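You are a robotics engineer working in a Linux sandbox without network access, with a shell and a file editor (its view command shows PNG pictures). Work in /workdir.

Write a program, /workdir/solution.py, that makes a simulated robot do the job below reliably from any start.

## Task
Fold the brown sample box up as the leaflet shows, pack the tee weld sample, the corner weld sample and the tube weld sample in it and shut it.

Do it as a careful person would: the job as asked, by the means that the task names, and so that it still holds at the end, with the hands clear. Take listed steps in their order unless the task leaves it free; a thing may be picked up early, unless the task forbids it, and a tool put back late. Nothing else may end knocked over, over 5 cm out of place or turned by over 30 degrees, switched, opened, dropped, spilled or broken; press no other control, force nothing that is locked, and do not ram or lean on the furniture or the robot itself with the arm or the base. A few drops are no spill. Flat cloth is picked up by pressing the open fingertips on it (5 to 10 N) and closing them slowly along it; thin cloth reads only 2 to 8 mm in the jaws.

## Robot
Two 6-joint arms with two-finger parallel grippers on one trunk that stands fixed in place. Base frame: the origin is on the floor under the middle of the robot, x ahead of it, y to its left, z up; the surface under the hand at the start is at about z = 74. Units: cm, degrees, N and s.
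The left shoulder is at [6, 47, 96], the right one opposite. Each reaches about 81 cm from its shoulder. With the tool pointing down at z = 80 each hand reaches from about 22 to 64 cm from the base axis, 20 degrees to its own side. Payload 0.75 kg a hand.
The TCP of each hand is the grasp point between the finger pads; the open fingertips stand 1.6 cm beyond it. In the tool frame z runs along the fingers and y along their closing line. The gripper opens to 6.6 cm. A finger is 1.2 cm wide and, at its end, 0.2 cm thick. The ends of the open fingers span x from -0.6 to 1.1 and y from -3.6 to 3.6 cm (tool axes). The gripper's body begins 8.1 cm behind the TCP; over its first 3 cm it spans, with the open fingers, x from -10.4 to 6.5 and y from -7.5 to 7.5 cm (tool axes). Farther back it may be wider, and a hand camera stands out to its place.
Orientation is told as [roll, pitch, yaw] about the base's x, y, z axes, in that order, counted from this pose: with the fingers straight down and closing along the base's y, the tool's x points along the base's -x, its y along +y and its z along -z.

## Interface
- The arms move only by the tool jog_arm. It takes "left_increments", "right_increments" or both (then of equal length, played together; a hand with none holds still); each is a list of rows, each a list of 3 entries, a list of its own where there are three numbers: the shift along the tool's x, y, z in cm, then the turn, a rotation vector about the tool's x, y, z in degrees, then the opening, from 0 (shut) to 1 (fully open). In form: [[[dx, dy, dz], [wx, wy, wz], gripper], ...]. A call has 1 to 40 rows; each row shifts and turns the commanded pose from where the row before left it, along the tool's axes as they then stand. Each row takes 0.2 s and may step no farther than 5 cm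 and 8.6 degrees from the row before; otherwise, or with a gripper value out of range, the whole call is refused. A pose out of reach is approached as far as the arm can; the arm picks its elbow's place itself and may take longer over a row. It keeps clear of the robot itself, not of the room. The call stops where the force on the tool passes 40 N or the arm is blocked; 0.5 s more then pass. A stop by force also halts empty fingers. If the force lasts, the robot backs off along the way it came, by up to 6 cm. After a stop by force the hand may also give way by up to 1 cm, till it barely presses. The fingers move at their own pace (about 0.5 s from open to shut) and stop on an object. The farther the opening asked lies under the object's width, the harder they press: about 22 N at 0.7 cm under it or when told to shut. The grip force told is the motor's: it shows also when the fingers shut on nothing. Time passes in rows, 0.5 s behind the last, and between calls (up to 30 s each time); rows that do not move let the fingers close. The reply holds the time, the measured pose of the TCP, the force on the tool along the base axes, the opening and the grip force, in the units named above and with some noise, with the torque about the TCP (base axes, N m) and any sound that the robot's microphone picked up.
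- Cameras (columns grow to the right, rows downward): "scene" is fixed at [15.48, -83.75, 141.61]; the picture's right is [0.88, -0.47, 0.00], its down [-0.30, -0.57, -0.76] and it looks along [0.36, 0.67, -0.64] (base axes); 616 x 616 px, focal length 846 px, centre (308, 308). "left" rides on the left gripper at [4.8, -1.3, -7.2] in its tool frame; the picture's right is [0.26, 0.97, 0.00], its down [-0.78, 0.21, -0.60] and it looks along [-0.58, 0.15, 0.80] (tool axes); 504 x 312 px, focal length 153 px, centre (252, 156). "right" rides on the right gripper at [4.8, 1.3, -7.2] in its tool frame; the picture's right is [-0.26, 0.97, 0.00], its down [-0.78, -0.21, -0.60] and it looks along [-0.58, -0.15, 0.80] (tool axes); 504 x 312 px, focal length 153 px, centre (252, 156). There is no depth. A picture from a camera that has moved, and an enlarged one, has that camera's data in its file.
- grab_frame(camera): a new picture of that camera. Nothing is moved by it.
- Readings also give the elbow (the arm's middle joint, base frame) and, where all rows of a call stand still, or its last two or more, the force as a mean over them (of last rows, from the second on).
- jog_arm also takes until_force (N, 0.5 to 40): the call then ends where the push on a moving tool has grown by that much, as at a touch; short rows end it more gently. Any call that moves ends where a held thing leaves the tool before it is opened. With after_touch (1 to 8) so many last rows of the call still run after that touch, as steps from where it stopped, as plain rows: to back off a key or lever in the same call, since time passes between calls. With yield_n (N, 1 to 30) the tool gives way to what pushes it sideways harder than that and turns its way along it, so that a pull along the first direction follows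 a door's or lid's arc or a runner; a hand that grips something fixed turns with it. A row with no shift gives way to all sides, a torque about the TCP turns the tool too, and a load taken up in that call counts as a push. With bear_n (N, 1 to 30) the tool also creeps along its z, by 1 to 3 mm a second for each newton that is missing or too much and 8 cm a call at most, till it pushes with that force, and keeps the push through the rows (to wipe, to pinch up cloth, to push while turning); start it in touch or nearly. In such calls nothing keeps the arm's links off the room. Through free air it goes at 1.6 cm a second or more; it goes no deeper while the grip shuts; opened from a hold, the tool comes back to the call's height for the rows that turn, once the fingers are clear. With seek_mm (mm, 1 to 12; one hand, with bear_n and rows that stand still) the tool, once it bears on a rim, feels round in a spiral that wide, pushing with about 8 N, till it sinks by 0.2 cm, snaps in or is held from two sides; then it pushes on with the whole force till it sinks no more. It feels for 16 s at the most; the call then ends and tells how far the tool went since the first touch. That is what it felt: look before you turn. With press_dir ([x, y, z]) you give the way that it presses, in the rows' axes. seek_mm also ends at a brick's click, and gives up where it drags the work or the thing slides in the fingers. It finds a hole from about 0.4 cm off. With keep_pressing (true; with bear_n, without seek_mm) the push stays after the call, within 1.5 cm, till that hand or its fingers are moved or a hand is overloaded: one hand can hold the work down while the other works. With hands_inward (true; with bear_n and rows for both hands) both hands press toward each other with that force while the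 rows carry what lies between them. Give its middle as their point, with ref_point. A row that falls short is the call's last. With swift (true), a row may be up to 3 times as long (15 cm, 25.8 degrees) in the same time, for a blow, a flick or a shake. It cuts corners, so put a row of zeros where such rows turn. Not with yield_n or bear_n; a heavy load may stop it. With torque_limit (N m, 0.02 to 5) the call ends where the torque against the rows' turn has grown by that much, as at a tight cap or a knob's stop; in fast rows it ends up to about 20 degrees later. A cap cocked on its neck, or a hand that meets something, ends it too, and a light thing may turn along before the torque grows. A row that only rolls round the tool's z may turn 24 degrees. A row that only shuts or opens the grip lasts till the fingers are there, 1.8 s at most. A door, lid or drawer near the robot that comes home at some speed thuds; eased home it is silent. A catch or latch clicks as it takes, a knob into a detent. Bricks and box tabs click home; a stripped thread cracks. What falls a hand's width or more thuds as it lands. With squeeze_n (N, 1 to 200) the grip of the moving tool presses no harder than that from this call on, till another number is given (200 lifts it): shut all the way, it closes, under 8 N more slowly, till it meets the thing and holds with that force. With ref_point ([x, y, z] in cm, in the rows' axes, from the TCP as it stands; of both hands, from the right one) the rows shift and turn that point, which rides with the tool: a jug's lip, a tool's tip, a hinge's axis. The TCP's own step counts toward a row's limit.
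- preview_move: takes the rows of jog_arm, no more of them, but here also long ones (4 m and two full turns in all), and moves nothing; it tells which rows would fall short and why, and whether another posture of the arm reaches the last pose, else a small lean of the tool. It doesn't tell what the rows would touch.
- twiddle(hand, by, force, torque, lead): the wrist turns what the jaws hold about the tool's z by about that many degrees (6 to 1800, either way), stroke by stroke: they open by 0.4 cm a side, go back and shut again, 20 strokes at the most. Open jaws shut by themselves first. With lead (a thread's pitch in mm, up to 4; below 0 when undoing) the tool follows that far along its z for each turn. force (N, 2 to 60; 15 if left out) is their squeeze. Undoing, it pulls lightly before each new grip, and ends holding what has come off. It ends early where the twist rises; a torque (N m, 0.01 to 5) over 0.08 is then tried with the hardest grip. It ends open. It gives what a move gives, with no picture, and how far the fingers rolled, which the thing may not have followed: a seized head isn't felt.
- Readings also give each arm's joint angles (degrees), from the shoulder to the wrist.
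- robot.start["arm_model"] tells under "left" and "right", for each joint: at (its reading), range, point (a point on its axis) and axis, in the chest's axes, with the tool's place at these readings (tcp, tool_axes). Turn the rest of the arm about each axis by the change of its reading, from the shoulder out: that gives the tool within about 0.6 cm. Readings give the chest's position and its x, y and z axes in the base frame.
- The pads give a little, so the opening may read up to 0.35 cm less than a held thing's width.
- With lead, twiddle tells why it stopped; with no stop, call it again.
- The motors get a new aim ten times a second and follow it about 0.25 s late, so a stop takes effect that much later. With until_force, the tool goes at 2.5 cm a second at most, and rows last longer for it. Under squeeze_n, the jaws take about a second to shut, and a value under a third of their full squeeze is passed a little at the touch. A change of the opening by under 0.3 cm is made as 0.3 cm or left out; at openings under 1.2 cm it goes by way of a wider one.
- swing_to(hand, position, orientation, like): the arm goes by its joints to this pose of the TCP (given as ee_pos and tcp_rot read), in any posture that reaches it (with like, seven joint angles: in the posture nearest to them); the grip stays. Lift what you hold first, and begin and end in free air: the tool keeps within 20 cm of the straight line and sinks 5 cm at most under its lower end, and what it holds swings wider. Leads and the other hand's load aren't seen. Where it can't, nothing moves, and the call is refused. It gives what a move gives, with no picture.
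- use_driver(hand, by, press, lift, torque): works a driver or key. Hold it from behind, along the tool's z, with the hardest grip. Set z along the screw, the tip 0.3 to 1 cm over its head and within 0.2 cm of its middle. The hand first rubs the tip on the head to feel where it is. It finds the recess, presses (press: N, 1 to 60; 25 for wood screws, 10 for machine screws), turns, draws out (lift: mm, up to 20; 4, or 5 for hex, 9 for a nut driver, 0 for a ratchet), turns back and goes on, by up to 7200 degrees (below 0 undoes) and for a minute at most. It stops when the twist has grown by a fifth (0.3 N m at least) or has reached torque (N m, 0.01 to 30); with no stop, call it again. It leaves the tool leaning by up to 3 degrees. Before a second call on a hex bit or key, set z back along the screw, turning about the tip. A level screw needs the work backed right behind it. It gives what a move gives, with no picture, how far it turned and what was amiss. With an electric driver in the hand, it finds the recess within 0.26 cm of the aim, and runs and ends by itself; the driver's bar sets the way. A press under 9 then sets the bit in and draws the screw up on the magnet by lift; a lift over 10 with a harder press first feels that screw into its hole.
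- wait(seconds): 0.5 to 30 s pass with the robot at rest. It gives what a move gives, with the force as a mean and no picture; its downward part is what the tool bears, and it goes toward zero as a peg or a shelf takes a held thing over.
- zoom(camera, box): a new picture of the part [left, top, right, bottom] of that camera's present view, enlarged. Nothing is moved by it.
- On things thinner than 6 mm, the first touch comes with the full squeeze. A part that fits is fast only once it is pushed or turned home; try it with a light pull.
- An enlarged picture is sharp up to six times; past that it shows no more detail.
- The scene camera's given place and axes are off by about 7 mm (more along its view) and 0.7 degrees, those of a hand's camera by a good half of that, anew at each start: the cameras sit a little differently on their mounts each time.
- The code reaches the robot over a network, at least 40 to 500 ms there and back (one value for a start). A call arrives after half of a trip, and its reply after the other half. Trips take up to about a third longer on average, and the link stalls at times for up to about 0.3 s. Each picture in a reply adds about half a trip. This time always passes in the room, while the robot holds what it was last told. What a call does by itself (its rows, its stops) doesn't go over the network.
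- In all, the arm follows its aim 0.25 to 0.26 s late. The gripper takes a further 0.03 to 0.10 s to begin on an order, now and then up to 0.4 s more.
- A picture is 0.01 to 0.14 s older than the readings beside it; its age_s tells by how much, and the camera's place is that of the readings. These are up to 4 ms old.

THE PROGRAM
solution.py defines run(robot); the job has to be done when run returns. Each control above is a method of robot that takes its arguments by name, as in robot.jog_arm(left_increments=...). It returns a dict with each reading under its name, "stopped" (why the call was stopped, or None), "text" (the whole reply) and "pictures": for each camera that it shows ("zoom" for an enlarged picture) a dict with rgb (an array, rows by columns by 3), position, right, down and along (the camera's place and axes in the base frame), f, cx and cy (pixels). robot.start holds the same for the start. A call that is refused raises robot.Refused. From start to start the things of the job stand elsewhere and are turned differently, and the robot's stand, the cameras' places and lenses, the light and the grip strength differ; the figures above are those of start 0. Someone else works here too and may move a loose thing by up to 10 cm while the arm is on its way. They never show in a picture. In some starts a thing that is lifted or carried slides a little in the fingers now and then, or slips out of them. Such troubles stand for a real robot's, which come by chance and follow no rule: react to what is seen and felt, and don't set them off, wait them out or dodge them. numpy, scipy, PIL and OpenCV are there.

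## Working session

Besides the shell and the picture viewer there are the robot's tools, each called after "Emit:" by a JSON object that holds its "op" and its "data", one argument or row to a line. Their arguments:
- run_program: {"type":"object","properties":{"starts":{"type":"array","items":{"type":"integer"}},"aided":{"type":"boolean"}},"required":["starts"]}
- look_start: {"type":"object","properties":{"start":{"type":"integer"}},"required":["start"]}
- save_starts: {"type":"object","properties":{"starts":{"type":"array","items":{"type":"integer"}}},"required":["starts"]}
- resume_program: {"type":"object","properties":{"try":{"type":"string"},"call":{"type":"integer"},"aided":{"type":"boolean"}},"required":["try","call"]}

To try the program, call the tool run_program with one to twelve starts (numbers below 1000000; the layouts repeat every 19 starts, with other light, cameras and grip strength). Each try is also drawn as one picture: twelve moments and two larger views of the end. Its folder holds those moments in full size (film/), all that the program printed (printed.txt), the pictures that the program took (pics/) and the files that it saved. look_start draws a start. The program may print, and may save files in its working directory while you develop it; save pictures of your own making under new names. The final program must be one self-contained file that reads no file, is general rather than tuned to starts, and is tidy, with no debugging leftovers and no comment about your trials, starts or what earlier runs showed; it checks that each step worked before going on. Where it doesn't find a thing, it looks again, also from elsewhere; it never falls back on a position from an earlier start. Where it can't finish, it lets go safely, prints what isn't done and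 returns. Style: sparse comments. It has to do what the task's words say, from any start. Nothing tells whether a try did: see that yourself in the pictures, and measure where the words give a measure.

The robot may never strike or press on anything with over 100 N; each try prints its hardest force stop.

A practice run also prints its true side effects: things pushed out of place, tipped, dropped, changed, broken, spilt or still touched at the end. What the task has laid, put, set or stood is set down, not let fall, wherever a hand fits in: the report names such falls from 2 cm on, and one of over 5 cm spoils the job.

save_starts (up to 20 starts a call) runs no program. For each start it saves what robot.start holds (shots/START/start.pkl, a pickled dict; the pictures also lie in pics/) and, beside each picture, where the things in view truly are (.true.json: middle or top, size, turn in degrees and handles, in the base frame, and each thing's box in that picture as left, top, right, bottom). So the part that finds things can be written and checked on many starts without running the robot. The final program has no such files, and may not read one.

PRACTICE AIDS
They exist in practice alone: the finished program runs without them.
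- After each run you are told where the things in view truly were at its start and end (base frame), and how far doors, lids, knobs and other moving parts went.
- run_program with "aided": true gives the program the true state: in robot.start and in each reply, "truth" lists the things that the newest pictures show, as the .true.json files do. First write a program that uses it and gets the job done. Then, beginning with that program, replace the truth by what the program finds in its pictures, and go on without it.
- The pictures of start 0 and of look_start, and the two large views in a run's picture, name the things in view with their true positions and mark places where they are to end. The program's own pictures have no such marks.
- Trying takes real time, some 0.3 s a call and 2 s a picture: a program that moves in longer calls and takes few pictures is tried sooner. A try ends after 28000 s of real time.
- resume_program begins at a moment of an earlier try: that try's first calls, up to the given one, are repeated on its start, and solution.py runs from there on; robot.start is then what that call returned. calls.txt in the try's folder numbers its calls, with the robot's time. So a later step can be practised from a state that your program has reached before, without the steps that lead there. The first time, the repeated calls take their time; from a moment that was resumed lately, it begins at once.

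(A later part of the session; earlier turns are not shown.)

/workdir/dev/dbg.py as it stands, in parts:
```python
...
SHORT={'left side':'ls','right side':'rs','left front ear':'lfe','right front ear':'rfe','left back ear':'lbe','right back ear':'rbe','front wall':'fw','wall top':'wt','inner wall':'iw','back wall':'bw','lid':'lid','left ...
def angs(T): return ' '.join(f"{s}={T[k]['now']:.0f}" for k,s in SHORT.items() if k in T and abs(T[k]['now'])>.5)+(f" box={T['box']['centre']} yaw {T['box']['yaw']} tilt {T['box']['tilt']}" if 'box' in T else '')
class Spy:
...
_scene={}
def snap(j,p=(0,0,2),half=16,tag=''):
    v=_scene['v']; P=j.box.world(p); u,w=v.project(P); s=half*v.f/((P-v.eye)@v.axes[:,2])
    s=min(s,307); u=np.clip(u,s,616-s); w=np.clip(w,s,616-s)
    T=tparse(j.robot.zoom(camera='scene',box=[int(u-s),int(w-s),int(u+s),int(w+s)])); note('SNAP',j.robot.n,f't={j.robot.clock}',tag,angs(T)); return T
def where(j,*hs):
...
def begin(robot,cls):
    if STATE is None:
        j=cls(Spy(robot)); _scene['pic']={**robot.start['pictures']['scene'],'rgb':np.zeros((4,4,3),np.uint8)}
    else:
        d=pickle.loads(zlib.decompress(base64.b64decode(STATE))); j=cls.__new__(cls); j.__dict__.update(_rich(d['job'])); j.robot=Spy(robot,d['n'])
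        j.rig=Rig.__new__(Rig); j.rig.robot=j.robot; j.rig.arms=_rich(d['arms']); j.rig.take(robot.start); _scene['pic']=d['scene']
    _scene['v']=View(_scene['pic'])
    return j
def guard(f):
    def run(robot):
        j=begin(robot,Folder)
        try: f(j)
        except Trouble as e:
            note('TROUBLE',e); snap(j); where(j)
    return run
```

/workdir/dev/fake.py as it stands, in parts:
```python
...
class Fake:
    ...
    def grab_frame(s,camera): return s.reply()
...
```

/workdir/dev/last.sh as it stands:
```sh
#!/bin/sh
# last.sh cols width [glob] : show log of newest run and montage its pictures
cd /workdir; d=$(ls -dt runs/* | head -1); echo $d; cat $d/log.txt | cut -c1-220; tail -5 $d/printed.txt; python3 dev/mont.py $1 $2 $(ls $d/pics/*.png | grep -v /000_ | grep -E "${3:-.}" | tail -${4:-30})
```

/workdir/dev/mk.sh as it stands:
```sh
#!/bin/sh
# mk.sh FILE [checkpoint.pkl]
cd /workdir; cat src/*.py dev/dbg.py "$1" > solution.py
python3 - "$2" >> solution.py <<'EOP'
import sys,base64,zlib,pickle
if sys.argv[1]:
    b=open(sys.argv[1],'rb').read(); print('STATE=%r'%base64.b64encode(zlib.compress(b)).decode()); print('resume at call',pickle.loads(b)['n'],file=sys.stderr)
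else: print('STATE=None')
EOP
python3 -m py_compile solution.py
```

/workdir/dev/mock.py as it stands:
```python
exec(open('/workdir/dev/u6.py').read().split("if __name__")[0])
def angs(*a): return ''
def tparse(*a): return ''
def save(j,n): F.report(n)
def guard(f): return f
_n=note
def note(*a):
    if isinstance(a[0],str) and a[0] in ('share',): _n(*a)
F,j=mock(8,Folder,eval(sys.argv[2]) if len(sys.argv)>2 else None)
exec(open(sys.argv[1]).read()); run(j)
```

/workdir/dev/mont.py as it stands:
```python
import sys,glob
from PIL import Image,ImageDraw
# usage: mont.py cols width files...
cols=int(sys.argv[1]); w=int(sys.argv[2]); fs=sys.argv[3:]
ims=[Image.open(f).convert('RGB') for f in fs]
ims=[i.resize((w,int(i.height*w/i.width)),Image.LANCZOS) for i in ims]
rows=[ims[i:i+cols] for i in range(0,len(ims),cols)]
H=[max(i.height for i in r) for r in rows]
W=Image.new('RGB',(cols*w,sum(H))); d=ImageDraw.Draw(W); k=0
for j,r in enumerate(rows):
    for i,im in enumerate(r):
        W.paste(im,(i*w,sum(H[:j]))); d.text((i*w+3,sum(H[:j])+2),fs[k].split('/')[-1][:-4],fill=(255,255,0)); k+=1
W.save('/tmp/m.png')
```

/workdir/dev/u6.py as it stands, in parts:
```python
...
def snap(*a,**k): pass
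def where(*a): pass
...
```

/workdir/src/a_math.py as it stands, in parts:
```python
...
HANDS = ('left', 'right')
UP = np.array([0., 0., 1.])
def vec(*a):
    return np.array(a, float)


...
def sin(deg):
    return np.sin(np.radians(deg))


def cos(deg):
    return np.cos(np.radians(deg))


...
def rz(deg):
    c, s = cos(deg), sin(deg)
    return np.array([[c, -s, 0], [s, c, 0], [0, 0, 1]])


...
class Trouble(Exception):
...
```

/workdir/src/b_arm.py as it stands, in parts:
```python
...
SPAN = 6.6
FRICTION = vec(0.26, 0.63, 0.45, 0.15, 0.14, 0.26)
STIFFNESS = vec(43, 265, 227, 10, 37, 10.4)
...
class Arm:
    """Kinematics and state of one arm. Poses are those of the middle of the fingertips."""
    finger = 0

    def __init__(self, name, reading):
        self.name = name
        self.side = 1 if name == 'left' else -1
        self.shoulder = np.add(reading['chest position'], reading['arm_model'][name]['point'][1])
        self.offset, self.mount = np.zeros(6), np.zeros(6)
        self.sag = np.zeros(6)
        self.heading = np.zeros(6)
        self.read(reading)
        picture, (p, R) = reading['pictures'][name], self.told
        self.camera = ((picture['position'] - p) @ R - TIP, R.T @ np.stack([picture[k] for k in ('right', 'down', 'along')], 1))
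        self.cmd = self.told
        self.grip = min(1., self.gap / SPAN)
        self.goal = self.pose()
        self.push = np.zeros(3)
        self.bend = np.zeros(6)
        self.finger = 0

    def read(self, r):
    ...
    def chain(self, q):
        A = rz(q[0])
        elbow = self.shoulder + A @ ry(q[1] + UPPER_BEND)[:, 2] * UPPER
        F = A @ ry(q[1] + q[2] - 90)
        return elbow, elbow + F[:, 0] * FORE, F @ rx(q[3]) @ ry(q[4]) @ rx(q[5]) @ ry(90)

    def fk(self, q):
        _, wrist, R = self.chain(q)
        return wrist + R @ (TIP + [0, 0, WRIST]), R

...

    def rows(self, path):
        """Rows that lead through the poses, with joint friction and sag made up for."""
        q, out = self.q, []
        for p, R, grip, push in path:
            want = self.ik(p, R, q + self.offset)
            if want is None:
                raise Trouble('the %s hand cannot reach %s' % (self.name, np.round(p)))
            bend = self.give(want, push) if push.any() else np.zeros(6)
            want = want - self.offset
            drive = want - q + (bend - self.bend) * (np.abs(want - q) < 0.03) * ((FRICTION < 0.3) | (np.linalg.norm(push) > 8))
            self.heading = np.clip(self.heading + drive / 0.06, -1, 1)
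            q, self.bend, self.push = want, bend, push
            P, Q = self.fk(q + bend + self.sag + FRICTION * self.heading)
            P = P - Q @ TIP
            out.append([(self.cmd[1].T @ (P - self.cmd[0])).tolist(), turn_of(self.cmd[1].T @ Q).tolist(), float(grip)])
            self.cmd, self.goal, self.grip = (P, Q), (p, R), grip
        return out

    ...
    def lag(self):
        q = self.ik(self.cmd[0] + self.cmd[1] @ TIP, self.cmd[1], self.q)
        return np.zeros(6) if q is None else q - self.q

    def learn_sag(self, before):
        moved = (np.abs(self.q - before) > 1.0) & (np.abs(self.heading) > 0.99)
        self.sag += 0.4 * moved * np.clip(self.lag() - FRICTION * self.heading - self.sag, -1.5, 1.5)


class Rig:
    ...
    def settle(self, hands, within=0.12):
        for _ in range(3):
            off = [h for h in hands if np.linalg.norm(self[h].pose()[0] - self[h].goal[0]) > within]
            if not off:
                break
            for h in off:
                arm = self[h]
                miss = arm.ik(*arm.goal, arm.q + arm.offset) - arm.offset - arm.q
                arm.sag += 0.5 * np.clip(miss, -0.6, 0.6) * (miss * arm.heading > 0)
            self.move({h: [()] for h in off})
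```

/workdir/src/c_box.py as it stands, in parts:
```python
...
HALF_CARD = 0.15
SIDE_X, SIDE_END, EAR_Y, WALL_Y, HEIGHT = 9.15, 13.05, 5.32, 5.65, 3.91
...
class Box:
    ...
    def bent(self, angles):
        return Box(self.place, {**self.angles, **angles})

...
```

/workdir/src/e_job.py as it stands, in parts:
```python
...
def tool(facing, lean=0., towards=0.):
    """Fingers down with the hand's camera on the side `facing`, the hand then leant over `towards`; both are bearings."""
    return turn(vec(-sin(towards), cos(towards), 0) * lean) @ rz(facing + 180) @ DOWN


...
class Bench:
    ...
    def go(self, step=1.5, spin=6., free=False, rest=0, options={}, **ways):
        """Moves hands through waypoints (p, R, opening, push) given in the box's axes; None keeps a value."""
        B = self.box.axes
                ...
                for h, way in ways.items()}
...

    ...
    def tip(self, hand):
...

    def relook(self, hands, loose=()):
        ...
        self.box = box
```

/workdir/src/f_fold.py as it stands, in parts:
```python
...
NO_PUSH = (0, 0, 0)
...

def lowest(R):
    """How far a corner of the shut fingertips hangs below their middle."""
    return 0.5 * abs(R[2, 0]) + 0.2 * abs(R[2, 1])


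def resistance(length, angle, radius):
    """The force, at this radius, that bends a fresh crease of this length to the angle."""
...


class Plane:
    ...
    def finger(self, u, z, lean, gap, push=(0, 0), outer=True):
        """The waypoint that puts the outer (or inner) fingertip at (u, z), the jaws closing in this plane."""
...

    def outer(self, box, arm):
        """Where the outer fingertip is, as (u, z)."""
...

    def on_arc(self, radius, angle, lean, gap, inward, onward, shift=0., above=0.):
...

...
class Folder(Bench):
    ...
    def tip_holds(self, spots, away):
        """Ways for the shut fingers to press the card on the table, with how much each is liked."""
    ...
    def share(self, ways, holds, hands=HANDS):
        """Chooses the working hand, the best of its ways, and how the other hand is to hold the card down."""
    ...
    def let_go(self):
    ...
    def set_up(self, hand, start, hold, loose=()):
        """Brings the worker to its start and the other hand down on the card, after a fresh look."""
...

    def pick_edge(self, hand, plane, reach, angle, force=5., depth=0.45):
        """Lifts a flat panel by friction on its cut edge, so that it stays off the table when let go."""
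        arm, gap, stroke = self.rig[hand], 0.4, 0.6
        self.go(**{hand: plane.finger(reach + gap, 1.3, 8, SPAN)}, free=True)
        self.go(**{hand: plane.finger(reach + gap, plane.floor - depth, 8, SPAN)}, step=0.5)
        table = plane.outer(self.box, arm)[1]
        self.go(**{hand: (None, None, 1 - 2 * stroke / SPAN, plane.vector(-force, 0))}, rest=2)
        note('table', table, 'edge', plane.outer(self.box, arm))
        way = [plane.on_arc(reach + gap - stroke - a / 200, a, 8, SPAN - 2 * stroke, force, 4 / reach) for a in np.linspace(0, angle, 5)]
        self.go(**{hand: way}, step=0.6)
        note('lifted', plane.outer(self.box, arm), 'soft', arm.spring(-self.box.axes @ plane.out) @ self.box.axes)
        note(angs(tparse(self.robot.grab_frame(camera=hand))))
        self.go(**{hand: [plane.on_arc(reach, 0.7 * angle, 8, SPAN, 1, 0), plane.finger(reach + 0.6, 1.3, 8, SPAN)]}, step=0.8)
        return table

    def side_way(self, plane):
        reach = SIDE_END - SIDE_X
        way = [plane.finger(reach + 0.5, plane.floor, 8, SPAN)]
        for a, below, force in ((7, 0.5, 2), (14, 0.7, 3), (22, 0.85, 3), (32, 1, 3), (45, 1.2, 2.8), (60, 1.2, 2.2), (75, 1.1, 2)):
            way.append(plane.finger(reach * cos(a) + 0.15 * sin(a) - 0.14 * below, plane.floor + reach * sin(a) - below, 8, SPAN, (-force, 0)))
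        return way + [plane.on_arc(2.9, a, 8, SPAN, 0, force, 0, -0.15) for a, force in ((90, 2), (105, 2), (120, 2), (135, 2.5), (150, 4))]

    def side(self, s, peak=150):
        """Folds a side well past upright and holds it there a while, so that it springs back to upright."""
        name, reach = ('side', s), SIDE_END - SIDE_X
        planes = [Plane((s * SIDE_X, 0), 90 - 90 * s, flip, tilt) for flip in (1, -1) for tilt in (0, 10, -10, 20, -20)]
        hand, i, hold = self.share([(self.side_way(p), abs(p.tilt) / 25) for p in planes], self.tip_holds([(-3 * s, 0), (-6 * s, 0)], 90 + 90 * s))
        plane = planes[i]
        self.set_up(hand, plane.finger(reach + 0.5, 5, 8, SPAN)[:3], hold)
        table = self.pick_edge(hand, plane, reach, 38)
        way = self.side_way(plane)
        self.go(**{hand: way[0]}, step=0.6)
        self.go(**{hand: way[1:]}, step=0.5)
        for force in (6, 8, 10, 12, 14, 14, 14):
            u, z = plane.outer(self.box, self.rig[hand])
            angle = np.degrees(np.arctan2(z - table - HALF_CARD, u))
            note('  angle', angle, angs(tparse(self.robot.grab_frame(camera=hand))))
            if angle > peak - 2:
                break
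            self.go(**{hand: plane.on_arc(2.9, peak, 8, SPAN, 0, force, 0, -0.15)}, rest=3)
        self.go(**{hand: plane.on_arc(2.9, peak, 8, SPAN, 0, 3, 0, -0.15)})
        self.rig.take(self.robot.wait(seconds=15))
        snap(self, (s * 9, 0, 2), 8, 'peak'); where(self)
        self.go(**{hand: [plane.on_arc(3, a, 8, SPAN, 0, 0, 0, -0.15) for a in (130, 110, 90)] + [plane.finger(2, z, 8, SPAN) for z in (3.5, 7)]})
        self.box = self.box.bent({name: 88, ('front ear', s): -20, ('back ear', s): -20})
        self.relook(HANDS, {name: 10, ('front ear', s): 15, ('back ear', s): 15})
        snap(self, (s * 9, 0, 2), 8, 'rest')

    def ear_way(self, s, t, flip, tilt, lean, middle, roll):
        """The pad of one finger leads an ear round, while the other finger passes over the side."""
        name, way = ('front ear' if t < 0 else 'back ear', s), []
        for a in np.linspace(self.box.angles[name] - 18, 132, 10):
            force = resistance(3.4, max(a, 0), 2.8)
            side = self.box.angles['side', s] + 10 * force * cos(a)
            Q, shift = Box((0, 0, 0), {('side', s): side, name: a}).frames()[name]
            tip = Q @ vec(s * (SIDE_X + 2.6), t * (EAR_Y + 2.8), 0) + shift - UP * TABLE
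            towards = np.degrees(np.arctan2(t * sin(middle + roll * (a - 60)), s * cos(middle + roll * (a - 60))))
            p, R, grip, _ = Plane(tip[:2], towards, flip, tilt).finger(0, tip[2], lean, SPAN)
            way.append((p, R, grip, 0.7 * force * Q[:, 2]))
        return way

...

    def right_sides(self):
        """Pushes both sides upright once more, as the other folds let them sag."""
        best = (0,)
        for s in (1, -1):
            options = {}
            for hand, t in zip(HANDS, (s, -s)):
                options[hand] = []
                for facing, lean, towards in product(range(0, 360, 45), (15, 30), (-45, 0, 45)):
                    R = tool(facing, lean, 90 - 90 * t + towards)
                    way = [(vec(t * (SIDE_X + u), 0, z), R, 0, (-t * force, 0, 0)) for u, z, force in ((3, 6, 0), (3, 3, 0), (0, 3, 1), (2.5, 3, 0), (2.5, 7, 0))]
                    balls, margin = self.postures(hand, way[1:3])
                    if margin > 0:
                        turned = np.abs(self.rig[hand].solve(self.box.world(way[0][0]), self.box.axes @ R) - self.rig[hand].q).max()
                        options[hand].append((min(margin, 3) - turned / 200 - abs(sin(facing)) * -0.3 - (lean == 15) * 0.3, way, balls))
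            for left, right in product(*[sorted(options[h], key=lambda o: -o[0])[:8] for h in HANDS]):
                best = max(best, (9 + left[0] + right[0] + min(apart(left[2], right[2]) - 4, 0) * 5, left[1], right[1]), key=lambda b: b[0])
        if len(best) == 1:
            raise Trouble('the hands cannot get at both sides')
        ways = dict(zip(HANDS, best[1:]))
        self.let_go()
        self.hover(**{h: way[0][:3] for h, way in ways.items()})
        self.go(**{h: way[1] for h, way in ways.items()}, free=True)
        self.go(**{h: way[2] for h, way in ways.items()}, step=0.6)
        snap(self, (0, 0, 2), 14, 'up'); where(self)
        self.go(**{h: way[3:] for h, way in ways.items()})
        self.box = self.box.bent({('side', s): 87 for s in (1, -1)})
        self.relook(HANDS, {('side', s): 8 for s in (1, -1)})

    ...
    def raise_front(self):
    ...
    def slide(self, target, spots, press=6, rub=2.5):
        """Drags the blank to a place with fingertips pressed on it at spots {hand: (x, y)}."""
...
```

```bash
cd /workdir && python3 - <<'EOF'
import re
p='src/b_arm.py'; s=open(p).read()
s=s.replace("FRICTION = vec(0.26, 0.63, 0.45, 0.15, 0.14, 0.26)","FRICTION = vec(0.28, 0.7, 0.55, 0.1, 0.13, 0.24)")
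s=s.replace('''    finger = 0

    def __init__''','''    drift = np.zeros(6)

    def __init__''')
s=s.replace("        self.sag = np.zeros(6)\n","")
s=s.replace('''    def rows(self, path):''','''    def trail(self, q):
        """How far the command has to lead the joints, for their weight and for their friction on the present heading."""
        elbow, wrist, R = self.chain(q)
        load = (1.5 * (elbow - self.shoulder) + wrist - elbow + 5 * R[:, 2]) @ rz(q[0])[:, 0] / 40 - 1.37
        sag = vec(0, -1.15 - 0.7 * load, -0.45, np.cross(R[:, 2], UP) @ (wrist - elbow) / 21, 0, 0)
        return sag + self.drift + (FRICTION + vec(0, 0.5 * load, 0, 0, 0, 0)) * self.heading

    def rows(self, path):''')
s=s.replace("self.fk(q + bend + self.sag + FRICTION * self.heading)","self.fk(q + bend + self.trail(q))")
s=s.replace("        self.sag += 0.4 * moved * np.clip(self.lag() - FRICTION * self.heading - self.sag, -1.5, 1.5)","        self.drift = self.drift + 0.4 * moved * np.clip(self.lag() - self.trail(self.q), -1, 1)")
s=s.replace("arm.sag += 0.5 * np.clip","arm.drift = arm.drift + 0.5 * np.clip")
open(p,'w').write(s)
p='src/f_fold.py'; s=open(p).read()
old=s[s.index("        way = [plane.on_arc(reach + gap - stroke - a / 200"):s.index("        self.go(**{hand: [plane.on_arc(reach, 0.7 * angle")]
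new='''        lead = 0
        for aims in (np.linspace(0, angle, 5), [angle], [angle]):
            way = [plane.on_arc(reach + gap - stroke - a / 200, a, 8, SPAN - 2 * stroke, force, 4 / reach) for a in aims]
            self.go(**{hand: [(p + UP * lead, *rest) for p, *rest in way]}, step=0.6)
            miss = way[-1][0][2] - self.tip(hand)[2]
            note('lifted', plane.outer(self.box, arm), 'miss', miss, angs(tparse(self.robot.grab_frame(camera=hand))))
            if miss < 0.3:
                break
            lead += min(miss, 1)
'''
s=s.replace(old,new)
old=s[s.index("    def ear_way"):s.index("    def right_sides")]
new='''    def ear_way(self, s, t, flip, tilt):
        """The jaws take the corner between side and ear, turn with it and squeeze it flat."""
        way, radius = [], 2.7
        for a in (self.box.angles[ear(s, t)] - 30, -20, 0, 25, 50, 75, 100, 120, 140, 158, 172):
            along, face = vec(-s * sin(a), t * cos(a), 0), vec(s * cos(a), t * sin(a), 0)
            lead = np.interp(a, (0, 90, 172), (0.6, 0.5, 0.15))
            on_ear = radius * along + lead * face
            on_side = vec(s * np.interp(a, (0, 60, 120, 172), (1.8, 1.3, 0.5, 0.15)), -t * radius, 0)
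            across = on_ear - on_side
            inward = np.cross(across, UP) * s * t
            towards = np.degrees(np.arctan2(-inward[1], -inward[0]))
            R = tool(towards + 90 - 90 * flip, tilt, towards)
            push = -face * resistance(3.4, max(a, 0), radius) * (a < 110)
            way.append((vec(s * SIDE_X, t * EAR_Y, 2.1) + (on_ear + on_side) / 2, R, min(1, np.linalg.norm(across) / SPAN), push))
        return way

    def ear(self, s, t):
        kinds = list(product((1, -1), (15, 8, 0)))
        ways = [(self.ear_way(s, t, *k), (15 - k[1]) / 20) for k in kinds]
        hand, i, hold = self.share(ways, self.tip_holds([(-3 * s, 0), (-6 * s, 0)], 90 + 90 * s))
        way = ways[i][0]
        note(kinds[i])
        self.set_up(hand, (way[0][0] + UP * 4, *way[0][1:3]), hold)
        self.go(**{hand: way[0]}, free=True)
        self.go(**{hand: way[1:7]}, step=0.6)
        snap(self, (s * 9, t * 5, 2), 7, 'arc'); where(self, hand)
        self.go(**{hand: way[7:]}, step=0.6, rest=2)
        snap(self, (s * 9, t * 5, 2), 7, 'flat'); where(self, hand)
        back = [(p, R, grip, NO_PUSH) for p, R, grip, _ in way[-3:-8:-1]]
        self.go(**{hand: back + [(back[-1][0] + UP * 4,)]}, step=1.2)
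        self.box = self.box.bent({ear(s, t): 88})
        self.relook(HANDS, {ear(s, t): 12, ('side', s): 8})
        snap(self, (s * 9, t * 5, 2), 7, 'rest')

'''
s=s.replace(old,new)
s=s.replace('''def lowest(R):''','''def ear(s, t):
    return 'front ear' if t < 0 else 'back ear', s


def lowest(R):''')
open(p,'w').write(s)
EOF
cat > dev/f3.py <<'EOF'
@guard
def run(j):
    j.side(1); save(j,'side1'); j.side(-1); save(j,'sides')
    for s,t in ((-1,1),(-1,-1),(1,1),(1,-1)): j.ear(s,t); save(j,f'ear{s}{t}')
EOF
python3 dev/mock.py dev/f3.py; cat dev/u6.py
```

```text
share right 6 margin 2.8971676985948296 hold [-6.    0.    0.62] [-0.32  0.56  0.77] [ 0.34  0.82 -0.45]
side1          t=40 apart/easeL/easeR/lowL/lowR [ 2.3 14.7 20.8  4.2  6.6]
share left 0 margin 1.8274697110843852 hold [3.   0.   0.62] [ 0.56 -0.32  0.77] [ 0.82  0.34 -0.45]
sides          t=83 apart/easeL/easeR/lowL/lowR [ 1.8 14.8 11.5  3.7  4.1]
share left 5 margin 1.0429189167169284 hold [3.   0.   0.62] [ 0.56 -0.32  0.77] [ 0.82  0.34 -0.45]
ear-11         t=96 apart/easeL/easeR/lowL/lowR [ 0.7 23.9 11.5  9.2  4.1]
share left 0 margin 2.262389172139395 hold [3.   0.   0.52] [ 0.44 -0.    0.9 ] [-0.64 -0.71  0.31]
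ear-1-1        t=117 apart/easeL/easeR/lowL/lowR [ 2.1 11.6  8.   7.7  3.6]
share right 0 margin 1.3171065199559848 hold [-6.    0.    0.52] [-0.22 -0.38  0.9 ] [-0.45 -0.78 -0.44]
ear11          t=139 apart/easeL/easeR/lowL/lowR [ 1.6 13.9  5.3  5.4  5.9]
share right 0 margin 0.7473757096961435 hold [-6.    0.    0.52] [-0.22 -0.38  0.9 ] [-0.45 -0.78 -0.44]
ear1-1         t=151 apart/easeL/easeR/lowL/lowR [ 0.7 13.9  2.9  5.4  7.6]
exec(open('/workdir/dev/lib.py').read()); exec(open('/workdir/dev/fake.py').read())
LF=pickle.load(open('/workdir/dev/leaflets.pkl','rb'))
def snap(*a,**k): pass
def where(*a): pass
def mock(n,cls,place=None):
    F=Fake(start(n)); j=cls(F); T=truth_of(n)['box']; j.box=Box(place or [*T['centre'][:2],T['yaw']]); j.leaflet=LF[n]
    j.view=lambda h:None; j.relook=lambda *a,**k:None; j.rig.settle=lambda *a:None
    for a in j.rig.arms.values(): a.give=lambda q,f:np.zeros(6)
    j.press_home=lambda *a,**k:None
    return F,j
if __name__=='__main__':
    F,j=mock(int(sys.argv[1]),Folder,eval(sys.argv[2]) if len(sys.argv)>2 else None)
    for k,*a in (('side',1),('side',-1),('ear',-1,1),('ear',-1,-1),('ear',1,1),('ear',1,-1),('raise_front',),('roll_front',)):
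        t=time.time(); getattr(j,k)(*a); F.report(f'{k}{a} {time.time()-t:.1f}')
```

```bash
cd /workdir && python3 - <<'EOF'
p='src/f_fold.py'; s=open(p).read()
s=s.replace('''            inward = np.cross(across, UP) * s * t
            towards = np.degrees(np.arctan2(-inward[1], -inward[0]))
''','''            towards = np.degrees(np.arctan2(-across[0] * s * t, across[1] * s * t))
''')
s=s.replace('''        hand, i, hold = self.share(ways, self.tip_holds([(-3 * s, 0), (-6 * s, 0)], 90 + 90 * s))
        way = ways[i][0]
        note(kinds[i])''','''        hand, i, hold = self.share(ways, self.tip_holds([(-6 * s, 0), (-6 * s, -9), (-6 * s, 12)], 90 + 90 * s))
        way = ways[i][0]
        note(kinds[i])''')
open(p,'w').write(s)
EOF
python3 dev/mock.py dev/f3.py && dev/mk.sh dev/f3.py runs/023_start8/ck_survey.pkl
```

```text
share right 6 margin 2.8971676985948296 hold [-6.    0.    0.62] [-0.32  0.56  0.77] [ 0.34  0.82 -0.45]
side1          t=40 apart/easeL/easeR/lowL/lowR [ 2.3 14.7 20.8  4.2  6.6]
share left 0 margin 1.8274697110843852 hold [3.   0.   0.62] [ 0.56 -0.32  0.77] [ 0.82  0.34 -0.45]
sides          t=83 apart/easeL/easeR/lowL/lowR [ 1.8 14.8 11.5  3.7  4.1]
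share left 0 margin 3 hold [ 6.  -9.   0.4] [ 0.   -0.21  0.98] [-0.   -0.98 -0.21]
ear-11         t=103 apart/easeL/easeR/lowL/lowR [ 2.7 18.8 12.1  7.7  3.6]
share left 5 margin 2.0260460434977983 hold [ 6.   -9.    0.52] [ 0.22 -0.38  0.9 ] [ 0.45 -0.78 -0.44]
ear-1-1        t=123 apart/easeL/easeR/lowL/lowR [ 2.6 15.7 12.2  9.1  4.8]
share right 5 margin 0.8294157794966139 hold [-6.   0.   0.4] [-0.18  0.1   0.98] [-0.85  0.49 -0.21]
ear11          t=143 apart/easeL/easeR/lowL/lowR [ 1.6 22.4  3.2  6.8  5.2]
share right 0 margin 3 hold [-6.  12.   0.4] [0.   0.21 0.98] [ 0.    0.98 -0.21]
ear1-1         t=164 apart/easeL/easeR/lowL/lowR [ 2.7 22.2  9.1  6.7  7.4]resume at call 21
```

Emit:
{"op": "resume_program", "data": {
  "try": "023_start8",
  "call": 21,
  "aided": true
}}

```text
start 8: the program crashed; ended at 49 s after 7 calls; force stops 0; side effects: lab box is still touched; picture: runs/045_start8/film.png
truly, at the start (base frame, cm): brown sample box middle [36.2, -3.8, 74.1], turned -35.0 degrees; tee weld sample middle [39.6, 24.8, 75.0], turned -35.0 degrees; brown sample box inside top [36.3, -3.6, 74.3], turned -35.0 degrees; corner weld sample middle [23.7, 20.0, 75.0], turned 99.0 degrees; tube weld sample middle [62.7, -18.0, 75.0], turned 59.0 degrees; brown sample box right front ear middle [40.7, -16.5, 74.1], turned to -0.0 degrees (shut 90.0, open 0.0); brown sample box right side middle [45.2, -10.2, 74.1], turned to 0.0 degrees (shut 90.0, open 0.0); brown sample box wall top middle [30.4, -11.8, 74.1], turned to -0.0 degrees (shut 90.0, open 0.0); brown sample box front wall middle [31.7, -10.0, 74.1], turned to -0.0 degrees (shut 90.0, open 0.0); brown sample box inner wall middle [29.1, -13.7, 74.1], turned to -0.0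 degrees (shut 90.0, open 0.0); brown sample box right back ear middle [49.6, -4.0, 74.1], turned to 0.0 degrees (shut 90.0, open 0.0); brown sample box left lid wing middle [36.6, 14.3, 74.1], turned to 0.0 degrees (shut 90.0, open 0.0); brown sample box left back ear middle [31.5, 8.8, 74.1], turned to 0.0 degrees (shut 90.0, open 0.0); brown sample box back wall middle [40.6, 2.5, 74.1], turned to -0.0 degrees (shut 90.0, open 0.0); brown sample box left front ear middle [22.6, -3.7, 74.1], turned to -0.0 degrees (shut 90.0, open 0.0); brown sample box left side middle [27.1, 2.7, 74.1], turned to 0.0 degrees (shut 90.0, open 0.0)
truly, at the end (base frame, cm): brown sample box middle [36.1, -3.6, 74.1], turned -36.0 degrees; tee weld sample middle [39.6, 24.8, 75.0], turned -35.0 degrees; brown sample box inside top [36.2, -3.5, 74.3], turned -36.0 degrees; corner weld sample middle [23.7, 20.0, 75.0], turned 99.0 degrees; tube weld sample middle [62.7, -18.0, 75.0], turned 59.0 degrees; brown sample box right side middle [45.1, -10.1, 74.2], turned to 0.0 degrees (shut 90.0, open 0.0); brown sample box left side middle [27.0, 2.8, 74.1], turned to 0.1 degrees (shut 90.0, open 0.0); brown sample box right back ear middle [49.5, -3.9, 74.1], turned to 0.0 degrees (shut 90.0, open 0.0); brown sample box right front ear middle [40.6, -16.4, 74.2], turned to -0.0 degrees (shut 90.0, open 0.0); brown sample box left back ear middle [31.5, 9.0, 74.1], turned to 0.1 degrees (shut 90.0, open 0.0); brown sample box back wall middle [40.5, 2.6, 74.1], turned to 0.1 degrees (shut 90.0, open 0.0); brown sample box left front ear middle [22.6, -3.5, 74.2], turned to 0.0 degrees (shut 90.0, open 0.0); brown sample box front wall middle [31.7, -9.8, 74.2], turned to 0.0 degrees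 (shut 90.0, open 0.0); brown sample box wall top middle [30.3, -11.7, 74.2], turned to -0.0 degrees (shut 90.0, open 0.0); brown sample box inner wall middle [29.0, -13.5, 74.2], turned to -0.0 degrees (shut 90.0, open 0.0); brown sample box left lid wing middle [36.6, 14.4, 74.2], turned to 0.0 degrees (shut 90.0, open 0.0)
truly, parts that move: brown sample box right front ear turns from 90 (shut) to 0 (open) degrees: -0 at the start, -0 to -0 on the way, -0 at the end; brown sample box right side turns from 90 (shut) to 0 (open) degrees: 0 at the start, 0 to 0 on the way, 0 at the end; brown sample box wall top turns from 90 (shut) to 0 (open) degrees: -0 at the start, -0 to -0 on the way, -0 at the end; brown sample box front wall turns from 90 (shut) to 0 (open) degrees: -0 at the start, -0 to -0 on the way, 0 at the end; brown sample box inner wall turns from 90 (shut) to 0 (open) degrees: -0 at the start, -0 to -0 on the way, -0 at the end; brown sample box right back ear turns from 90 (shut) to 0 (open) degrees: 0 at the start, 0 to 0 on the way, 0 at the end; brown sample box left lid wing turns from 90 (shut) to 0 (open) degrees: 0 at the start, 0 to 0 on the way, 0 at the end; brown sample box left back ear turns from 90 (shut) to 0 (open) degrees: 0 at the start, 0 to 0.1 on the way, 0.1 at the end
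Traceback (most recent call last):
  File "solution.py", line 1185, in run
    try: f(j)
         ~^^^
  File "solution.py", line 1191, in run
    j.side(1); save(j,'side1'); j.side(-1); save(j,'sides')
    ~~~~~~^^^
  File "solution.py", line 963, in side
    table = self.pick_edge(hand, plane, reach, 38)
  File "solution.py", line 935, in pick_edge
    self.go(**{hand: (None, None, 1 - 2 * stroke / SPAN, plane.vector(-force, 0))}, rest=2)
    ~~~~~~~^^^^^^^^^^^^^^^^^^^^^^^^^^^^^^^^^^^^^^^^^^^^^^^^^^^^^^^^^^^^^^^^^^^^^^^^^^^^^^^^
  File "solution.py", line 775, in go
    return self.rig.move(ways, step, spin, free, rest, **options)
           ~~~~~~~~~~~~~^^^^^^^^^^^^^^^^^^^^^^^^^^^^^^^^^^^^^^^^^
  File "solution.py", line 241, in move
    return self.play({h: path + path[-1:] * rest for h, path in paths.items()}, free, **options)
           ~~~~~~~~~^^^^^^^^^^^^^^^^^^^^^^^^^^^^^^^^^^^^^^^^^^^^^^^^^^^^^^^^^^^^^^^^^^^^^^^^^^^^
  File "solution.py", line 246, in play
    rows = {h + '_increments': self[h].rows(path[i:i + 40]) for h, path in paths.items()}
                               ~~~~~~~~~~~~^^^^^^^^^^^^^^^^
  File "solution.py", line 185, in rows
    bend = self.give(want, push) if push.any() else np.zeros(6)
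           ~~~~~~~~~^^^^^^^^^^^^
  File "solution.py", line 162, in give
    tips = np.array([p + R[:, 1] * self.finger * self.grip * SPAN / 2 for p, R in map(self.fk, q + 0.01 * np.eye(7, 6))])
                                   ^^^^^^^^^^^
AttributeError: 'Arm' object has no attribute 'finger'
```

```bash
cd /workdir && dev/last.sh 4 300 zoom 16
```

```text
runs/045_start8
share right 6 margin 2.9 hold [-6.    0.    0.62] [-0.32  0.56  0.77] [ 0.34  0.82 -0.45]
relook ('left', 'right') [-0.12 -0.12 -0.13] 175 42 {}
           ~~~~~~~~~^^^^^^^^^^^^
  File "solution.py", line 162, in give
    tips = np.array([p + R[:, 1] * self.finger * self.grip * SPAN / 2 for p, R in map(self.fk, q + 0.01 * np.eye(7, 6))])
                                   ^^^^^^^^^^^
AttributeError: 'Arm' object has no attribute 'finger'
```

```bash
cd /workdir && python3 - <<'EOF'
p='src/b_arm.py'; s=open(p).read()
s=s.replace('''    drift = np.zeros(6)

    def __init__''','''
    def __init__''')
s=s.replace("        self.heading = np.zeros(6)\n        self.read","        self.heading, self.drift = np.zeros(6), np.zeros(6)\n        self.read")
open(p,'w').write(s)
p='dev/dbg.py'; s=open(p).read()
s=s.replace("    _scene['v']=View","    for a in j.rig.arms.values():\n        for k,v in dict(finger=0,drift=np.zeros(6)).items(): a.__dict__.setdefault(k,v)\n    _scene['v']=View")
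s=s.replace("            note('TROUBLE',e); snap(j); where(j)","            note('TROUBLE',e); snap(j); where(j)\n        except Exception:\n            import traceback; note(traceback.format_exc()[-700:])")
open(p,'w').write(s)
EOF
dev/mk.sh dev/f3.py runs/023_start8/ck_survey.pkl
```

```text
resume at call 21
```

Emit:
{"op": "resume_program", "data": {
  "try": "023_start8",
  "call": 21,
  "aided": true
}}

```text
start 8: the program ran to its end; ended at 211 s after 103 calls; force stops 0; side effects: lab box lid is still touched; picture: runs/046_start8/film.png
truly, at the start (base frame, cm): brown sample box middle [36.2, -3.8, 74.1], turned -35.0 degrees; tee weld sample middle [39.6, 24.8, 75.0], turned -35.0 degrees; brown sample box inside top [36.3, -3.6, 74.3], turned -35.0 degrees; corner weld sample middle [23.7, 20.0, 75.0], turned 99.0 degrees; tube weld sample middle [62.7, -18.0, 75.0], turned 59.0 degrees; brown sample box right front ear middle [40.7, -16.5, 74.1], turned to -0.0 degrees (shut 90.0, open 0.0); brown sample box right side middle [45.2, -10.2, 74.1], turned to 0.0 degrees (shut 90.0, open 0.0); brown sample box wall top middle [30.4, -11.8, 74.1], turned to -0.0 degrees (shut 90.0, open 0.0); brown sample box front wall middle [31.7, -10.0, 74.1], turned to -0.0 degrees (shut 90.0, open 0.0); brown sample box inner wall middle [29.1, -13.7, 74.1], turned to -0.0 degrees (shut 90.0, open 0.0); brown sample box right back ear middle [49.6, -4.0, 74.1], turned to 0.0 degrees (shut 90.0, open 0.0); brown sample box left lid wing middle [36.6, 14.3, 74.1], turned to 0.0 degrees (shut 90.0, open 0.0); brown sample box left back ear middle [31.5, 8.8, 74.1], turned to 0.0 degrees (shut 90.0, open 0.0); brown sample box back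 wall middle [40.6, 2.5, 74.1], turned to -0.0 degrees (shut 90.0, open 0.0); brown sample box left front ear middle [22.6, -3.7, 74.1], turned to -0.0 degrees (shut 90.0, open 0.0); brown sample box left side middle [27.1, 2.7, 74.1], turned to 0.0 degrees (shut 90.0, open 0.0)
truly, at the end (base frame, cm): brown sample box middle [36.5, -4.9, 74.2], turned -38.0 degrees; tee weld sample middle [39.6, 24.8, 75.0], turned -35.0 degrees; brown sample box inside top [36.6, -4.8, 74.3], turned -38.0 degrees; corner weld sample middle [23.7, 20.0, 75.0], turned 99.0 degrees; tube weld sample middle [62.7, -18.0, 75.0], turned 59.0 degrees; brown sample box left lid wing middle [37.6, 13.1, 74.1], turned to 0.3 degrees (shut 90.0, open 0.0); brown sample box left back ear middle [34.1, 3.5, 76.2], turned to 93.3 degrees (shut 90.0, open 0.0); brown sample box lid middle [45.5, 6.7, 74.1], turned to 0.2 degrees (shut 90.0, open 0.0); brown sample box back wall middle [41.1, 1.1, 74.1], turned to -0.1 degrees (shut 90.0, open 0.0); brown sample box right front ear middle [40.5, -17.8, 74.2], turned to 0.3 degrees (shut 90.0, open 0.0); brown sample box right side middle [45.2, -11.7, 74.2], turned to 0.1 degrees (shut 90.0, open 0.0); brown sample box lid flap middle [49.6, 12.0, 74.1], turned to 0.1 degrees (shut 90.0, open 0.0); brown sample box front wall middle [31.8, -10.9, 74.2], turned to -0.2 degrees (shut 90.0, open 0.0); brown sample box left side middle [29.1, 0.8, 76.1], turned to 85.9 degrees (shut 90.0, open 0.0); brown sample box wall top middle [30.4, -12.7, 74.2], turned to 0.6 degrees (shut 90.0, open 0.0); brown sample box inner wall middle [29.0, -14.5, 74.2], turned to -0.0 degrees (shut 90.0, open 0.0)
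truly, parts that move: brown sample box right front ear turns from 90 (shut) to 0 (open) degrees: -0 at the start, -0 to 0.3 on the way, 0.3 at the end; brown sample box right side turns from 90 (shut) to 0 (open) degrees: 0 at the start, 0 to 0.1 on the way, 0.1 at the end; brown sample box wall top turns from 90 (shut) to 0 (open) degrees: -0 at the start, -0 to 0.7 on the way, 0.6 at the end; brown sample box front wall turns from 90 (shut) to 0 (open) degrees: -0 at the start, -0.4 to -0 on the way, -0.2 at the end; brown sample box inner wall turns from 90 (shut) to 0 (open) degrees: -0 at the start, -0 to -0 on the way, -0 at the end; brown sample box right back ear turns from 90 (shut) to 0 (open) degrees: 0 at the start, 0 to 0.2 on the way, 0.2 at the end; brown sample box left lid wing turns from 90 (shut) to 0 (open) degrees: 0 at the start, 0 to 0.3 on the way, 0.3 at the end; brown sample box left back ear turns from 90 (shut) to 0 (open) degrees: 0 at the start, -27.9 to 172 on the way, 93.3 at the end
```

```bash
cd /workdir && dev/last.sh 4 300 zoom 16
```

```text
runs/046_start8
share right 6 margin 2.9 hold [-6.    0.    0.62] [-0.32  0.56  0.77] [ 0.34  0.82 -0.45]
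relook ('left', 'right') [-0.1  -0.09 -0.16] 174 45 {}
table 0.04 edge [3.61 0.15]
lifted [-1.55  2.48] miss -0.28  box=[36.0, -3.6, 74.1] yaw -36.0 tilt 0
  angle 163.75  box=[36.0, -3.6, 74.1] yaw -36.0 tilt 0
SNAP 38 t=76.8 peak  box=[36.0, -3.6, 74.1] yaw -36.0 tilt 0
   l [-5.92  0.32  0.47] want [-6.   -0.    0.62] F [ 1.3  -1.28 18.  ] g 0.0 r [2.24 0.3  2.09] want [3.3  0.   1.98] F [-1.34 -3.94  2.7 ] g 6.59
relook ('left', 'right') [-0.14  0.3  -0.2 ] 78 86 {('side', 1): 87, ('front ear', 1): -20, ('back ear', 1): -13}
SNAP 42 t=79.3 rest  box=[36.0, -3.5, 74.1] yaw -36.0 tilt 0
CHECKPOINT side1 call 42 t 79.3
share left 0 margin 1.85 hold [3.   0.   0.62] [ 0.56 -0.32  0.77] [ 0.82  0.34 -0.45]
relook ('left', 'right') [-0.08  0.1   0.04] 210 54 {}
table 0.1 edge [3.75 0.07]
lifted [3.29 1.5 ] miss 0.76 ls=22 box=[36.1, -4.0, 74.1] yaw -36.0 tilt 0
lifted [1.14 3.3 ] miss -1.14 ls=11 box=[36.1, -4.0, 74.1] yaw -36.0 tilt 0
  angle 145.08 ls=141 lfe=-12 lbe=-12 box=[36.2, -4.2, 74.1] yaw -36.0 tilt 0
  angle 149.23 ls=145 lfe=-25 lbe=-25 box=[36.2, -4.2, 74.1] yaw -36.0 tilt 0
SNAP 64 t=125.1 peak ls=146 lfe=-28 lbe=-28 box=[36.2, -4.2, 74.1] yaw -36.0 tilt 0
   l [-2.95 -0.06  2.45] want [-3.3  -0.    1.89] F [-4.16 -0.07 11.2 ] g 6.59 r [ 3.58 -0.46  0.37] want [3.   0.   0.62] F [-1.12  5.25 23.5 ] g 0.0
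relook ('left', 'right') [ 0.06 -0.72 -0.31] 142 87 {('side', -1): 88, ('front ear', -1): -20, ('back ear', -1): -12}
SNAP 68 t=127.6 rest ls=87 lfe=-13 lbe=-13 box=[36.2, -4.2, 74.1] yaw -36.0 tilt 0
CHECKPOINT sides call 68 t 127.6
share left 0 margin 3 hold [ 6.  -9.   0.4] [ 0.   -0.21  0.98] [-0.   -0.98 -0.21]
(1, 15)
relook ('left', 'right') [ 0.36 -0.18  0.59] 123 95 {}
SNAP 77 t=142.2 arc ls=92 lfe=-13 lbe=108 wt=1 bw=-1 lid=1 box=[36.1, -4.5, 74.2] yaw -36.0 tilt 0
   l [-8.4   3.41  2.1 ] want [-8.16  3.96  2.1 ] F [-10.47   4.4    3.5 ] g 4.4
SNAP 79 t=145.1 flat ls=91 lfe=-13 lbe=172 wt=1 box=[36.4, -4.6, 74.2] yaw -37.0 tilt 0
   l [-8.85  2.75  2.07] want [-8.96  2.64  2.1 ] F [-11.18   4.87   3.6 ] g 0.73
relook ('left', 'right') [ 0.24 -0.08 -1.88] 135 110 {('back ear', -1): 86, ('side', -1): 97}
SNAP 83 t=148.9 rest ls=84 lfe=-13 lbe=93 wt=1 box=[36.4, -4.6, 74.2] yaw -37.0 tilt 0
CHECKPOINT ear-11 call 83 t 148.9
share left 5 margin 2.07 hold [ 6.   -9.    0.52] [ 0.22 -0.38  0.9 ] [ 0.45 -0.78 -0.44]
(-1, 0)
relook ('left', 'right') [-0.18 -0.31 -0.26] 50 147 {}
SNAP 92 t=164.2 arc ls=92 lfe=105 lbe=93 wt=1 box=[36.4, -4.7, 74.2] yaw -38.0 tilt 0
   l [-8.04 -3.76  2.14] want [-8.16 -3.96  2.1 ] F [-14.61   6.98   2.4 ] g 4.19
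SNAP 94 t=167.6 flat ls=88 lfe=168 lbe=93 wt=1 box=[36.5, -4.9, 74.2] yaw -38.0 tilt 0
   l [-8.99 -2.83  2.13] want [-8.96 -2.64  2.1 ] F [ 8.23 -5.49 -6.4 ] g 0.59
relook ('left', 'right') [ 0.23 -0.21 -0.43] 78 60 {('front ear', -1): 87, ('side', -1): 86}
SNAP 98 t=171.4 rest ls=86 lfe=94 lbe=93 wt=1 box=[36.5, -4.9, 74.2] yaw -38.0 tilt 0
CHECKPOINT ear-1-1 call 98 t 171.4
share right 5 margin 2.27 hold [-6.  12.   0.4] [0.   0.21 0.98] [ 0.    0.98 -0.21]
(-1, 0)
relook ('left', 'right') [-0.09  0.11  0.49] 66 117 {}
SNAP 107 t=186.6 arc ls=86 lbe=93 box=[36.5, -4.9, 74.2] yaw -38.0 tilt 0
   r [8.48 4.02 2.18] want [8.16 3.96 2.1 ] F [ 3.14 20.84 -4.5 ] g 4.4
SNAP 109 t=189.9 flat ls=86 lbe=93 box=[36.5, -4.9, 74.2] yaw -38.0 tilt 0
   r [8.95 2.77 2.26] want [8.96 2.64 2.1 ] F [ 2.22 17.47 -5.2 ] g 0.73
relook ('left', 'right') [-0.15 -0.23 -0.29] 55 77 {('back ear', 1): 88, ('side', 1): 65}
SNAP 113 t=193.7 rest ls=86 lfe=94 lbe=93 box=[36.5, -4.9, 74.2] yaw -38.0 tilt 0
CHECKPOINT ear11 call 113 t 193.7
share right 0 margin 3 hold [-6.  12.   0.4] [0.   0.21 0.98] [ 0.    0.98 -0.21]
(1, 15)
relook ['right'] [0.07 0.17 0.09] 111 92 {}
SNAP 118 t=202.8 arc ls=86 lbe=93 wt=1 box=[36.5, -4.9, 74.2] yaw -38.0 tilt 0
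   r [ 8.3  -3.81  2.25] want [ 8.16 -3.96  2.1 ] F [ 3.31 11.64 -5.7 ] g 4.4
SNAP 120 t=206.2 flat ls=86 lbe=93 wt=1 box=[36.5, -4.9, 74.2] yaw -38.0 tilt 0
   r [ 9.02 -2.82  2.14] want [ 8.96 -2.64  2.1 ] F [ 0.87  3.74 -3.1 ] g 0.65
relook ('left', 'right') [0.17 0.11 0.  ] 88 114 {('front ear', 1): 88, ('side', 1): 65}
SNAP 124 t=210.0 rest ls=86 lbe=93 wt=1 box=[36.5, -4.9, 74.2] yaw -38.0 tilt 0
CHECKPOINT ear1-1 call 124 t 210.0
```

```bash
cd /workdir && python3 - <<'EOF'
p='src/f_fold.py'; s=open(p).read()
old=s[s.index("    def pick_edge"):s.index("    def side_way")]
new='''    def pick_edge(self, hand, plane, reach, angle, force=5.):
        """Lifts a flat panel by friction on its cut edge, so that it stays off the table when let go. Gives the table's height."""
        arm, start = self.rig[hand], reach + 0.4
        self.go(**{hand: plane.finger(start, 1.3, 8, SPAN)}, free=True)
        for depth in (0.5, 0.9):
            self.go(**{hand: plane.finger(start, plane.floor - depth, 8, SPAN)}, step=0.5)
            table = plane.outer(self.box, arm)[1]
            if table > plane.floor - depth + 0.25:
                break
        self.go(**{hand: plane.finger(start - 0.6, table - 0.65, 8, SPAN - 1.2, (-force, 0))}, rest=2)
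        note('table', table, depth, 'edge', plane.outer(self.box, arm))
        way = []
        for a in np.linspace(0, angle, 5):
            stroke, carry = 0.6 + min(reach * (1 - cos(a)) + a / 150, 1.2), max(reach * (1 - cos(a)) + a / 150 - 1.2, 0)
            way.append(plane.finger(start - stroke - carry, table + reach * sin(a), 8, SPAN - 2 * stroke, (-force * cos(a), 0)))
        self.go(**{hand: way}, step=0.6)
        note('lifted', plane.outer(self.box, arm), reach * sin(angle), angs(tparse(self.robot.grab_frame(camera=hand))))
        self.go(**{hand: [plane.finger(reach * cos(0.7 * angle) + 0.3, reach * sin(0.8 * angle), 8, SPAN), plane.finger(reach + 0.6, 1.5, 8, SPAN)]}, step=0.8)
        return table

'''
s=s.replace(old,new)
old=s[s.index("        table = self.pick_edge(hand, plane, reach, 38)"):s.index("        self.go(**{hand: plane.on_arc(2.9, peak, 8, SPAN, 0, 3, 0, -0.15)})")]
new='''        table = self.pick_edge(hand, plane, reach, 42)
        way = self.side_way(plane)
        self.go(**{hand: way[0]}, step=0.6)
        self.go(**{hand: way[1:]}, step=0.5)
        for force in (6, 8, 10, 12, 14, 14, 14):
            u, z = plane.outer(self.box, self.rig[hand])
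            angle = np.degrees(np.arctan2(z - table - HALF_CARD, u))
            note('  angle', angle, angs(tparse(self.robot.grab_frame(camera=hand))))
            if angle > 155 and force == 6:
                raise Trouble('the side did not come up')
            if angle > peak - 2:
                break
            self.go(**{hand: plane.on_arc(2.9, peak, 8, SPAN, 0, force, 0, -0.15)}, rest=3)
'''
s=s.replace(old,new)
open(p,'w').write(s)
p='dev/dbg.py'; s=open(p).read()
s=s.replace('''note('SNAP',j.robot.n,f't={j.robot.clock}',tag,angs(T)); return T''','''note('SNAP',j.robot.n,f't={j.robot.clock}',tag,angs(T),'err',(j.box.place-[*T['box']['centre'][:2],T['box']['yaw']]).round(1) if 'box' in T else ''); return T''')
s=s.replace('''+(f" box={T['box']['centre']} yaw {T['box']['yaw']} tilt {T['box']['tilt']}" if 'box' in T else '')''','''+(f" box={T['box']['centre'][:2]}{T['box']['yaw']:.0f}"+(f" TILT {T['box']['tilt']}" if T['box']['tilt'] else '') if 'box' in T else '')''')
open(p,'w').write(s)
EOF
cat > dev/f3.py <<'EOF'
@guard
def run(j):
    j.box=j.box.bent({('side',1):0,ear(1,1):0,ear(1,-1):0,('side',-1):86,ear(-1,1):93,ear(-1,-1):93}); j.relook(HANDS)
    j.side(1); save(j,'sides')
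    for s,t in ((1,1),(1,-1)): j.ear(s,t); save(j,f'ear{s}{t}')
    j.let_go(); j.slide(vec(41,-1,-32),{'left':(-4,3),'right':(5,-2)}); save(j,'slid')
    j.raise_front(); save(j,'raised')
EOF
python3 dev/mock.py dev/f3.py >/dev/null && dev/mk.sh dev/f3.py runs/046_start8/ck_ear-1-1.pkl
```

```text
Traceback (most recent call last):
  File "/workdir/dev/mock.py", line 10, in <module>
    exec(open(sys.argv[1]).read()); run(j)
                                    ~~~^^^
  File "<string>", line 4, in run
  File "/workdir/src/f_fold.py", line 183, in side
    raise Trouble('the side did not come up')
Trouble: the side did not come up
```

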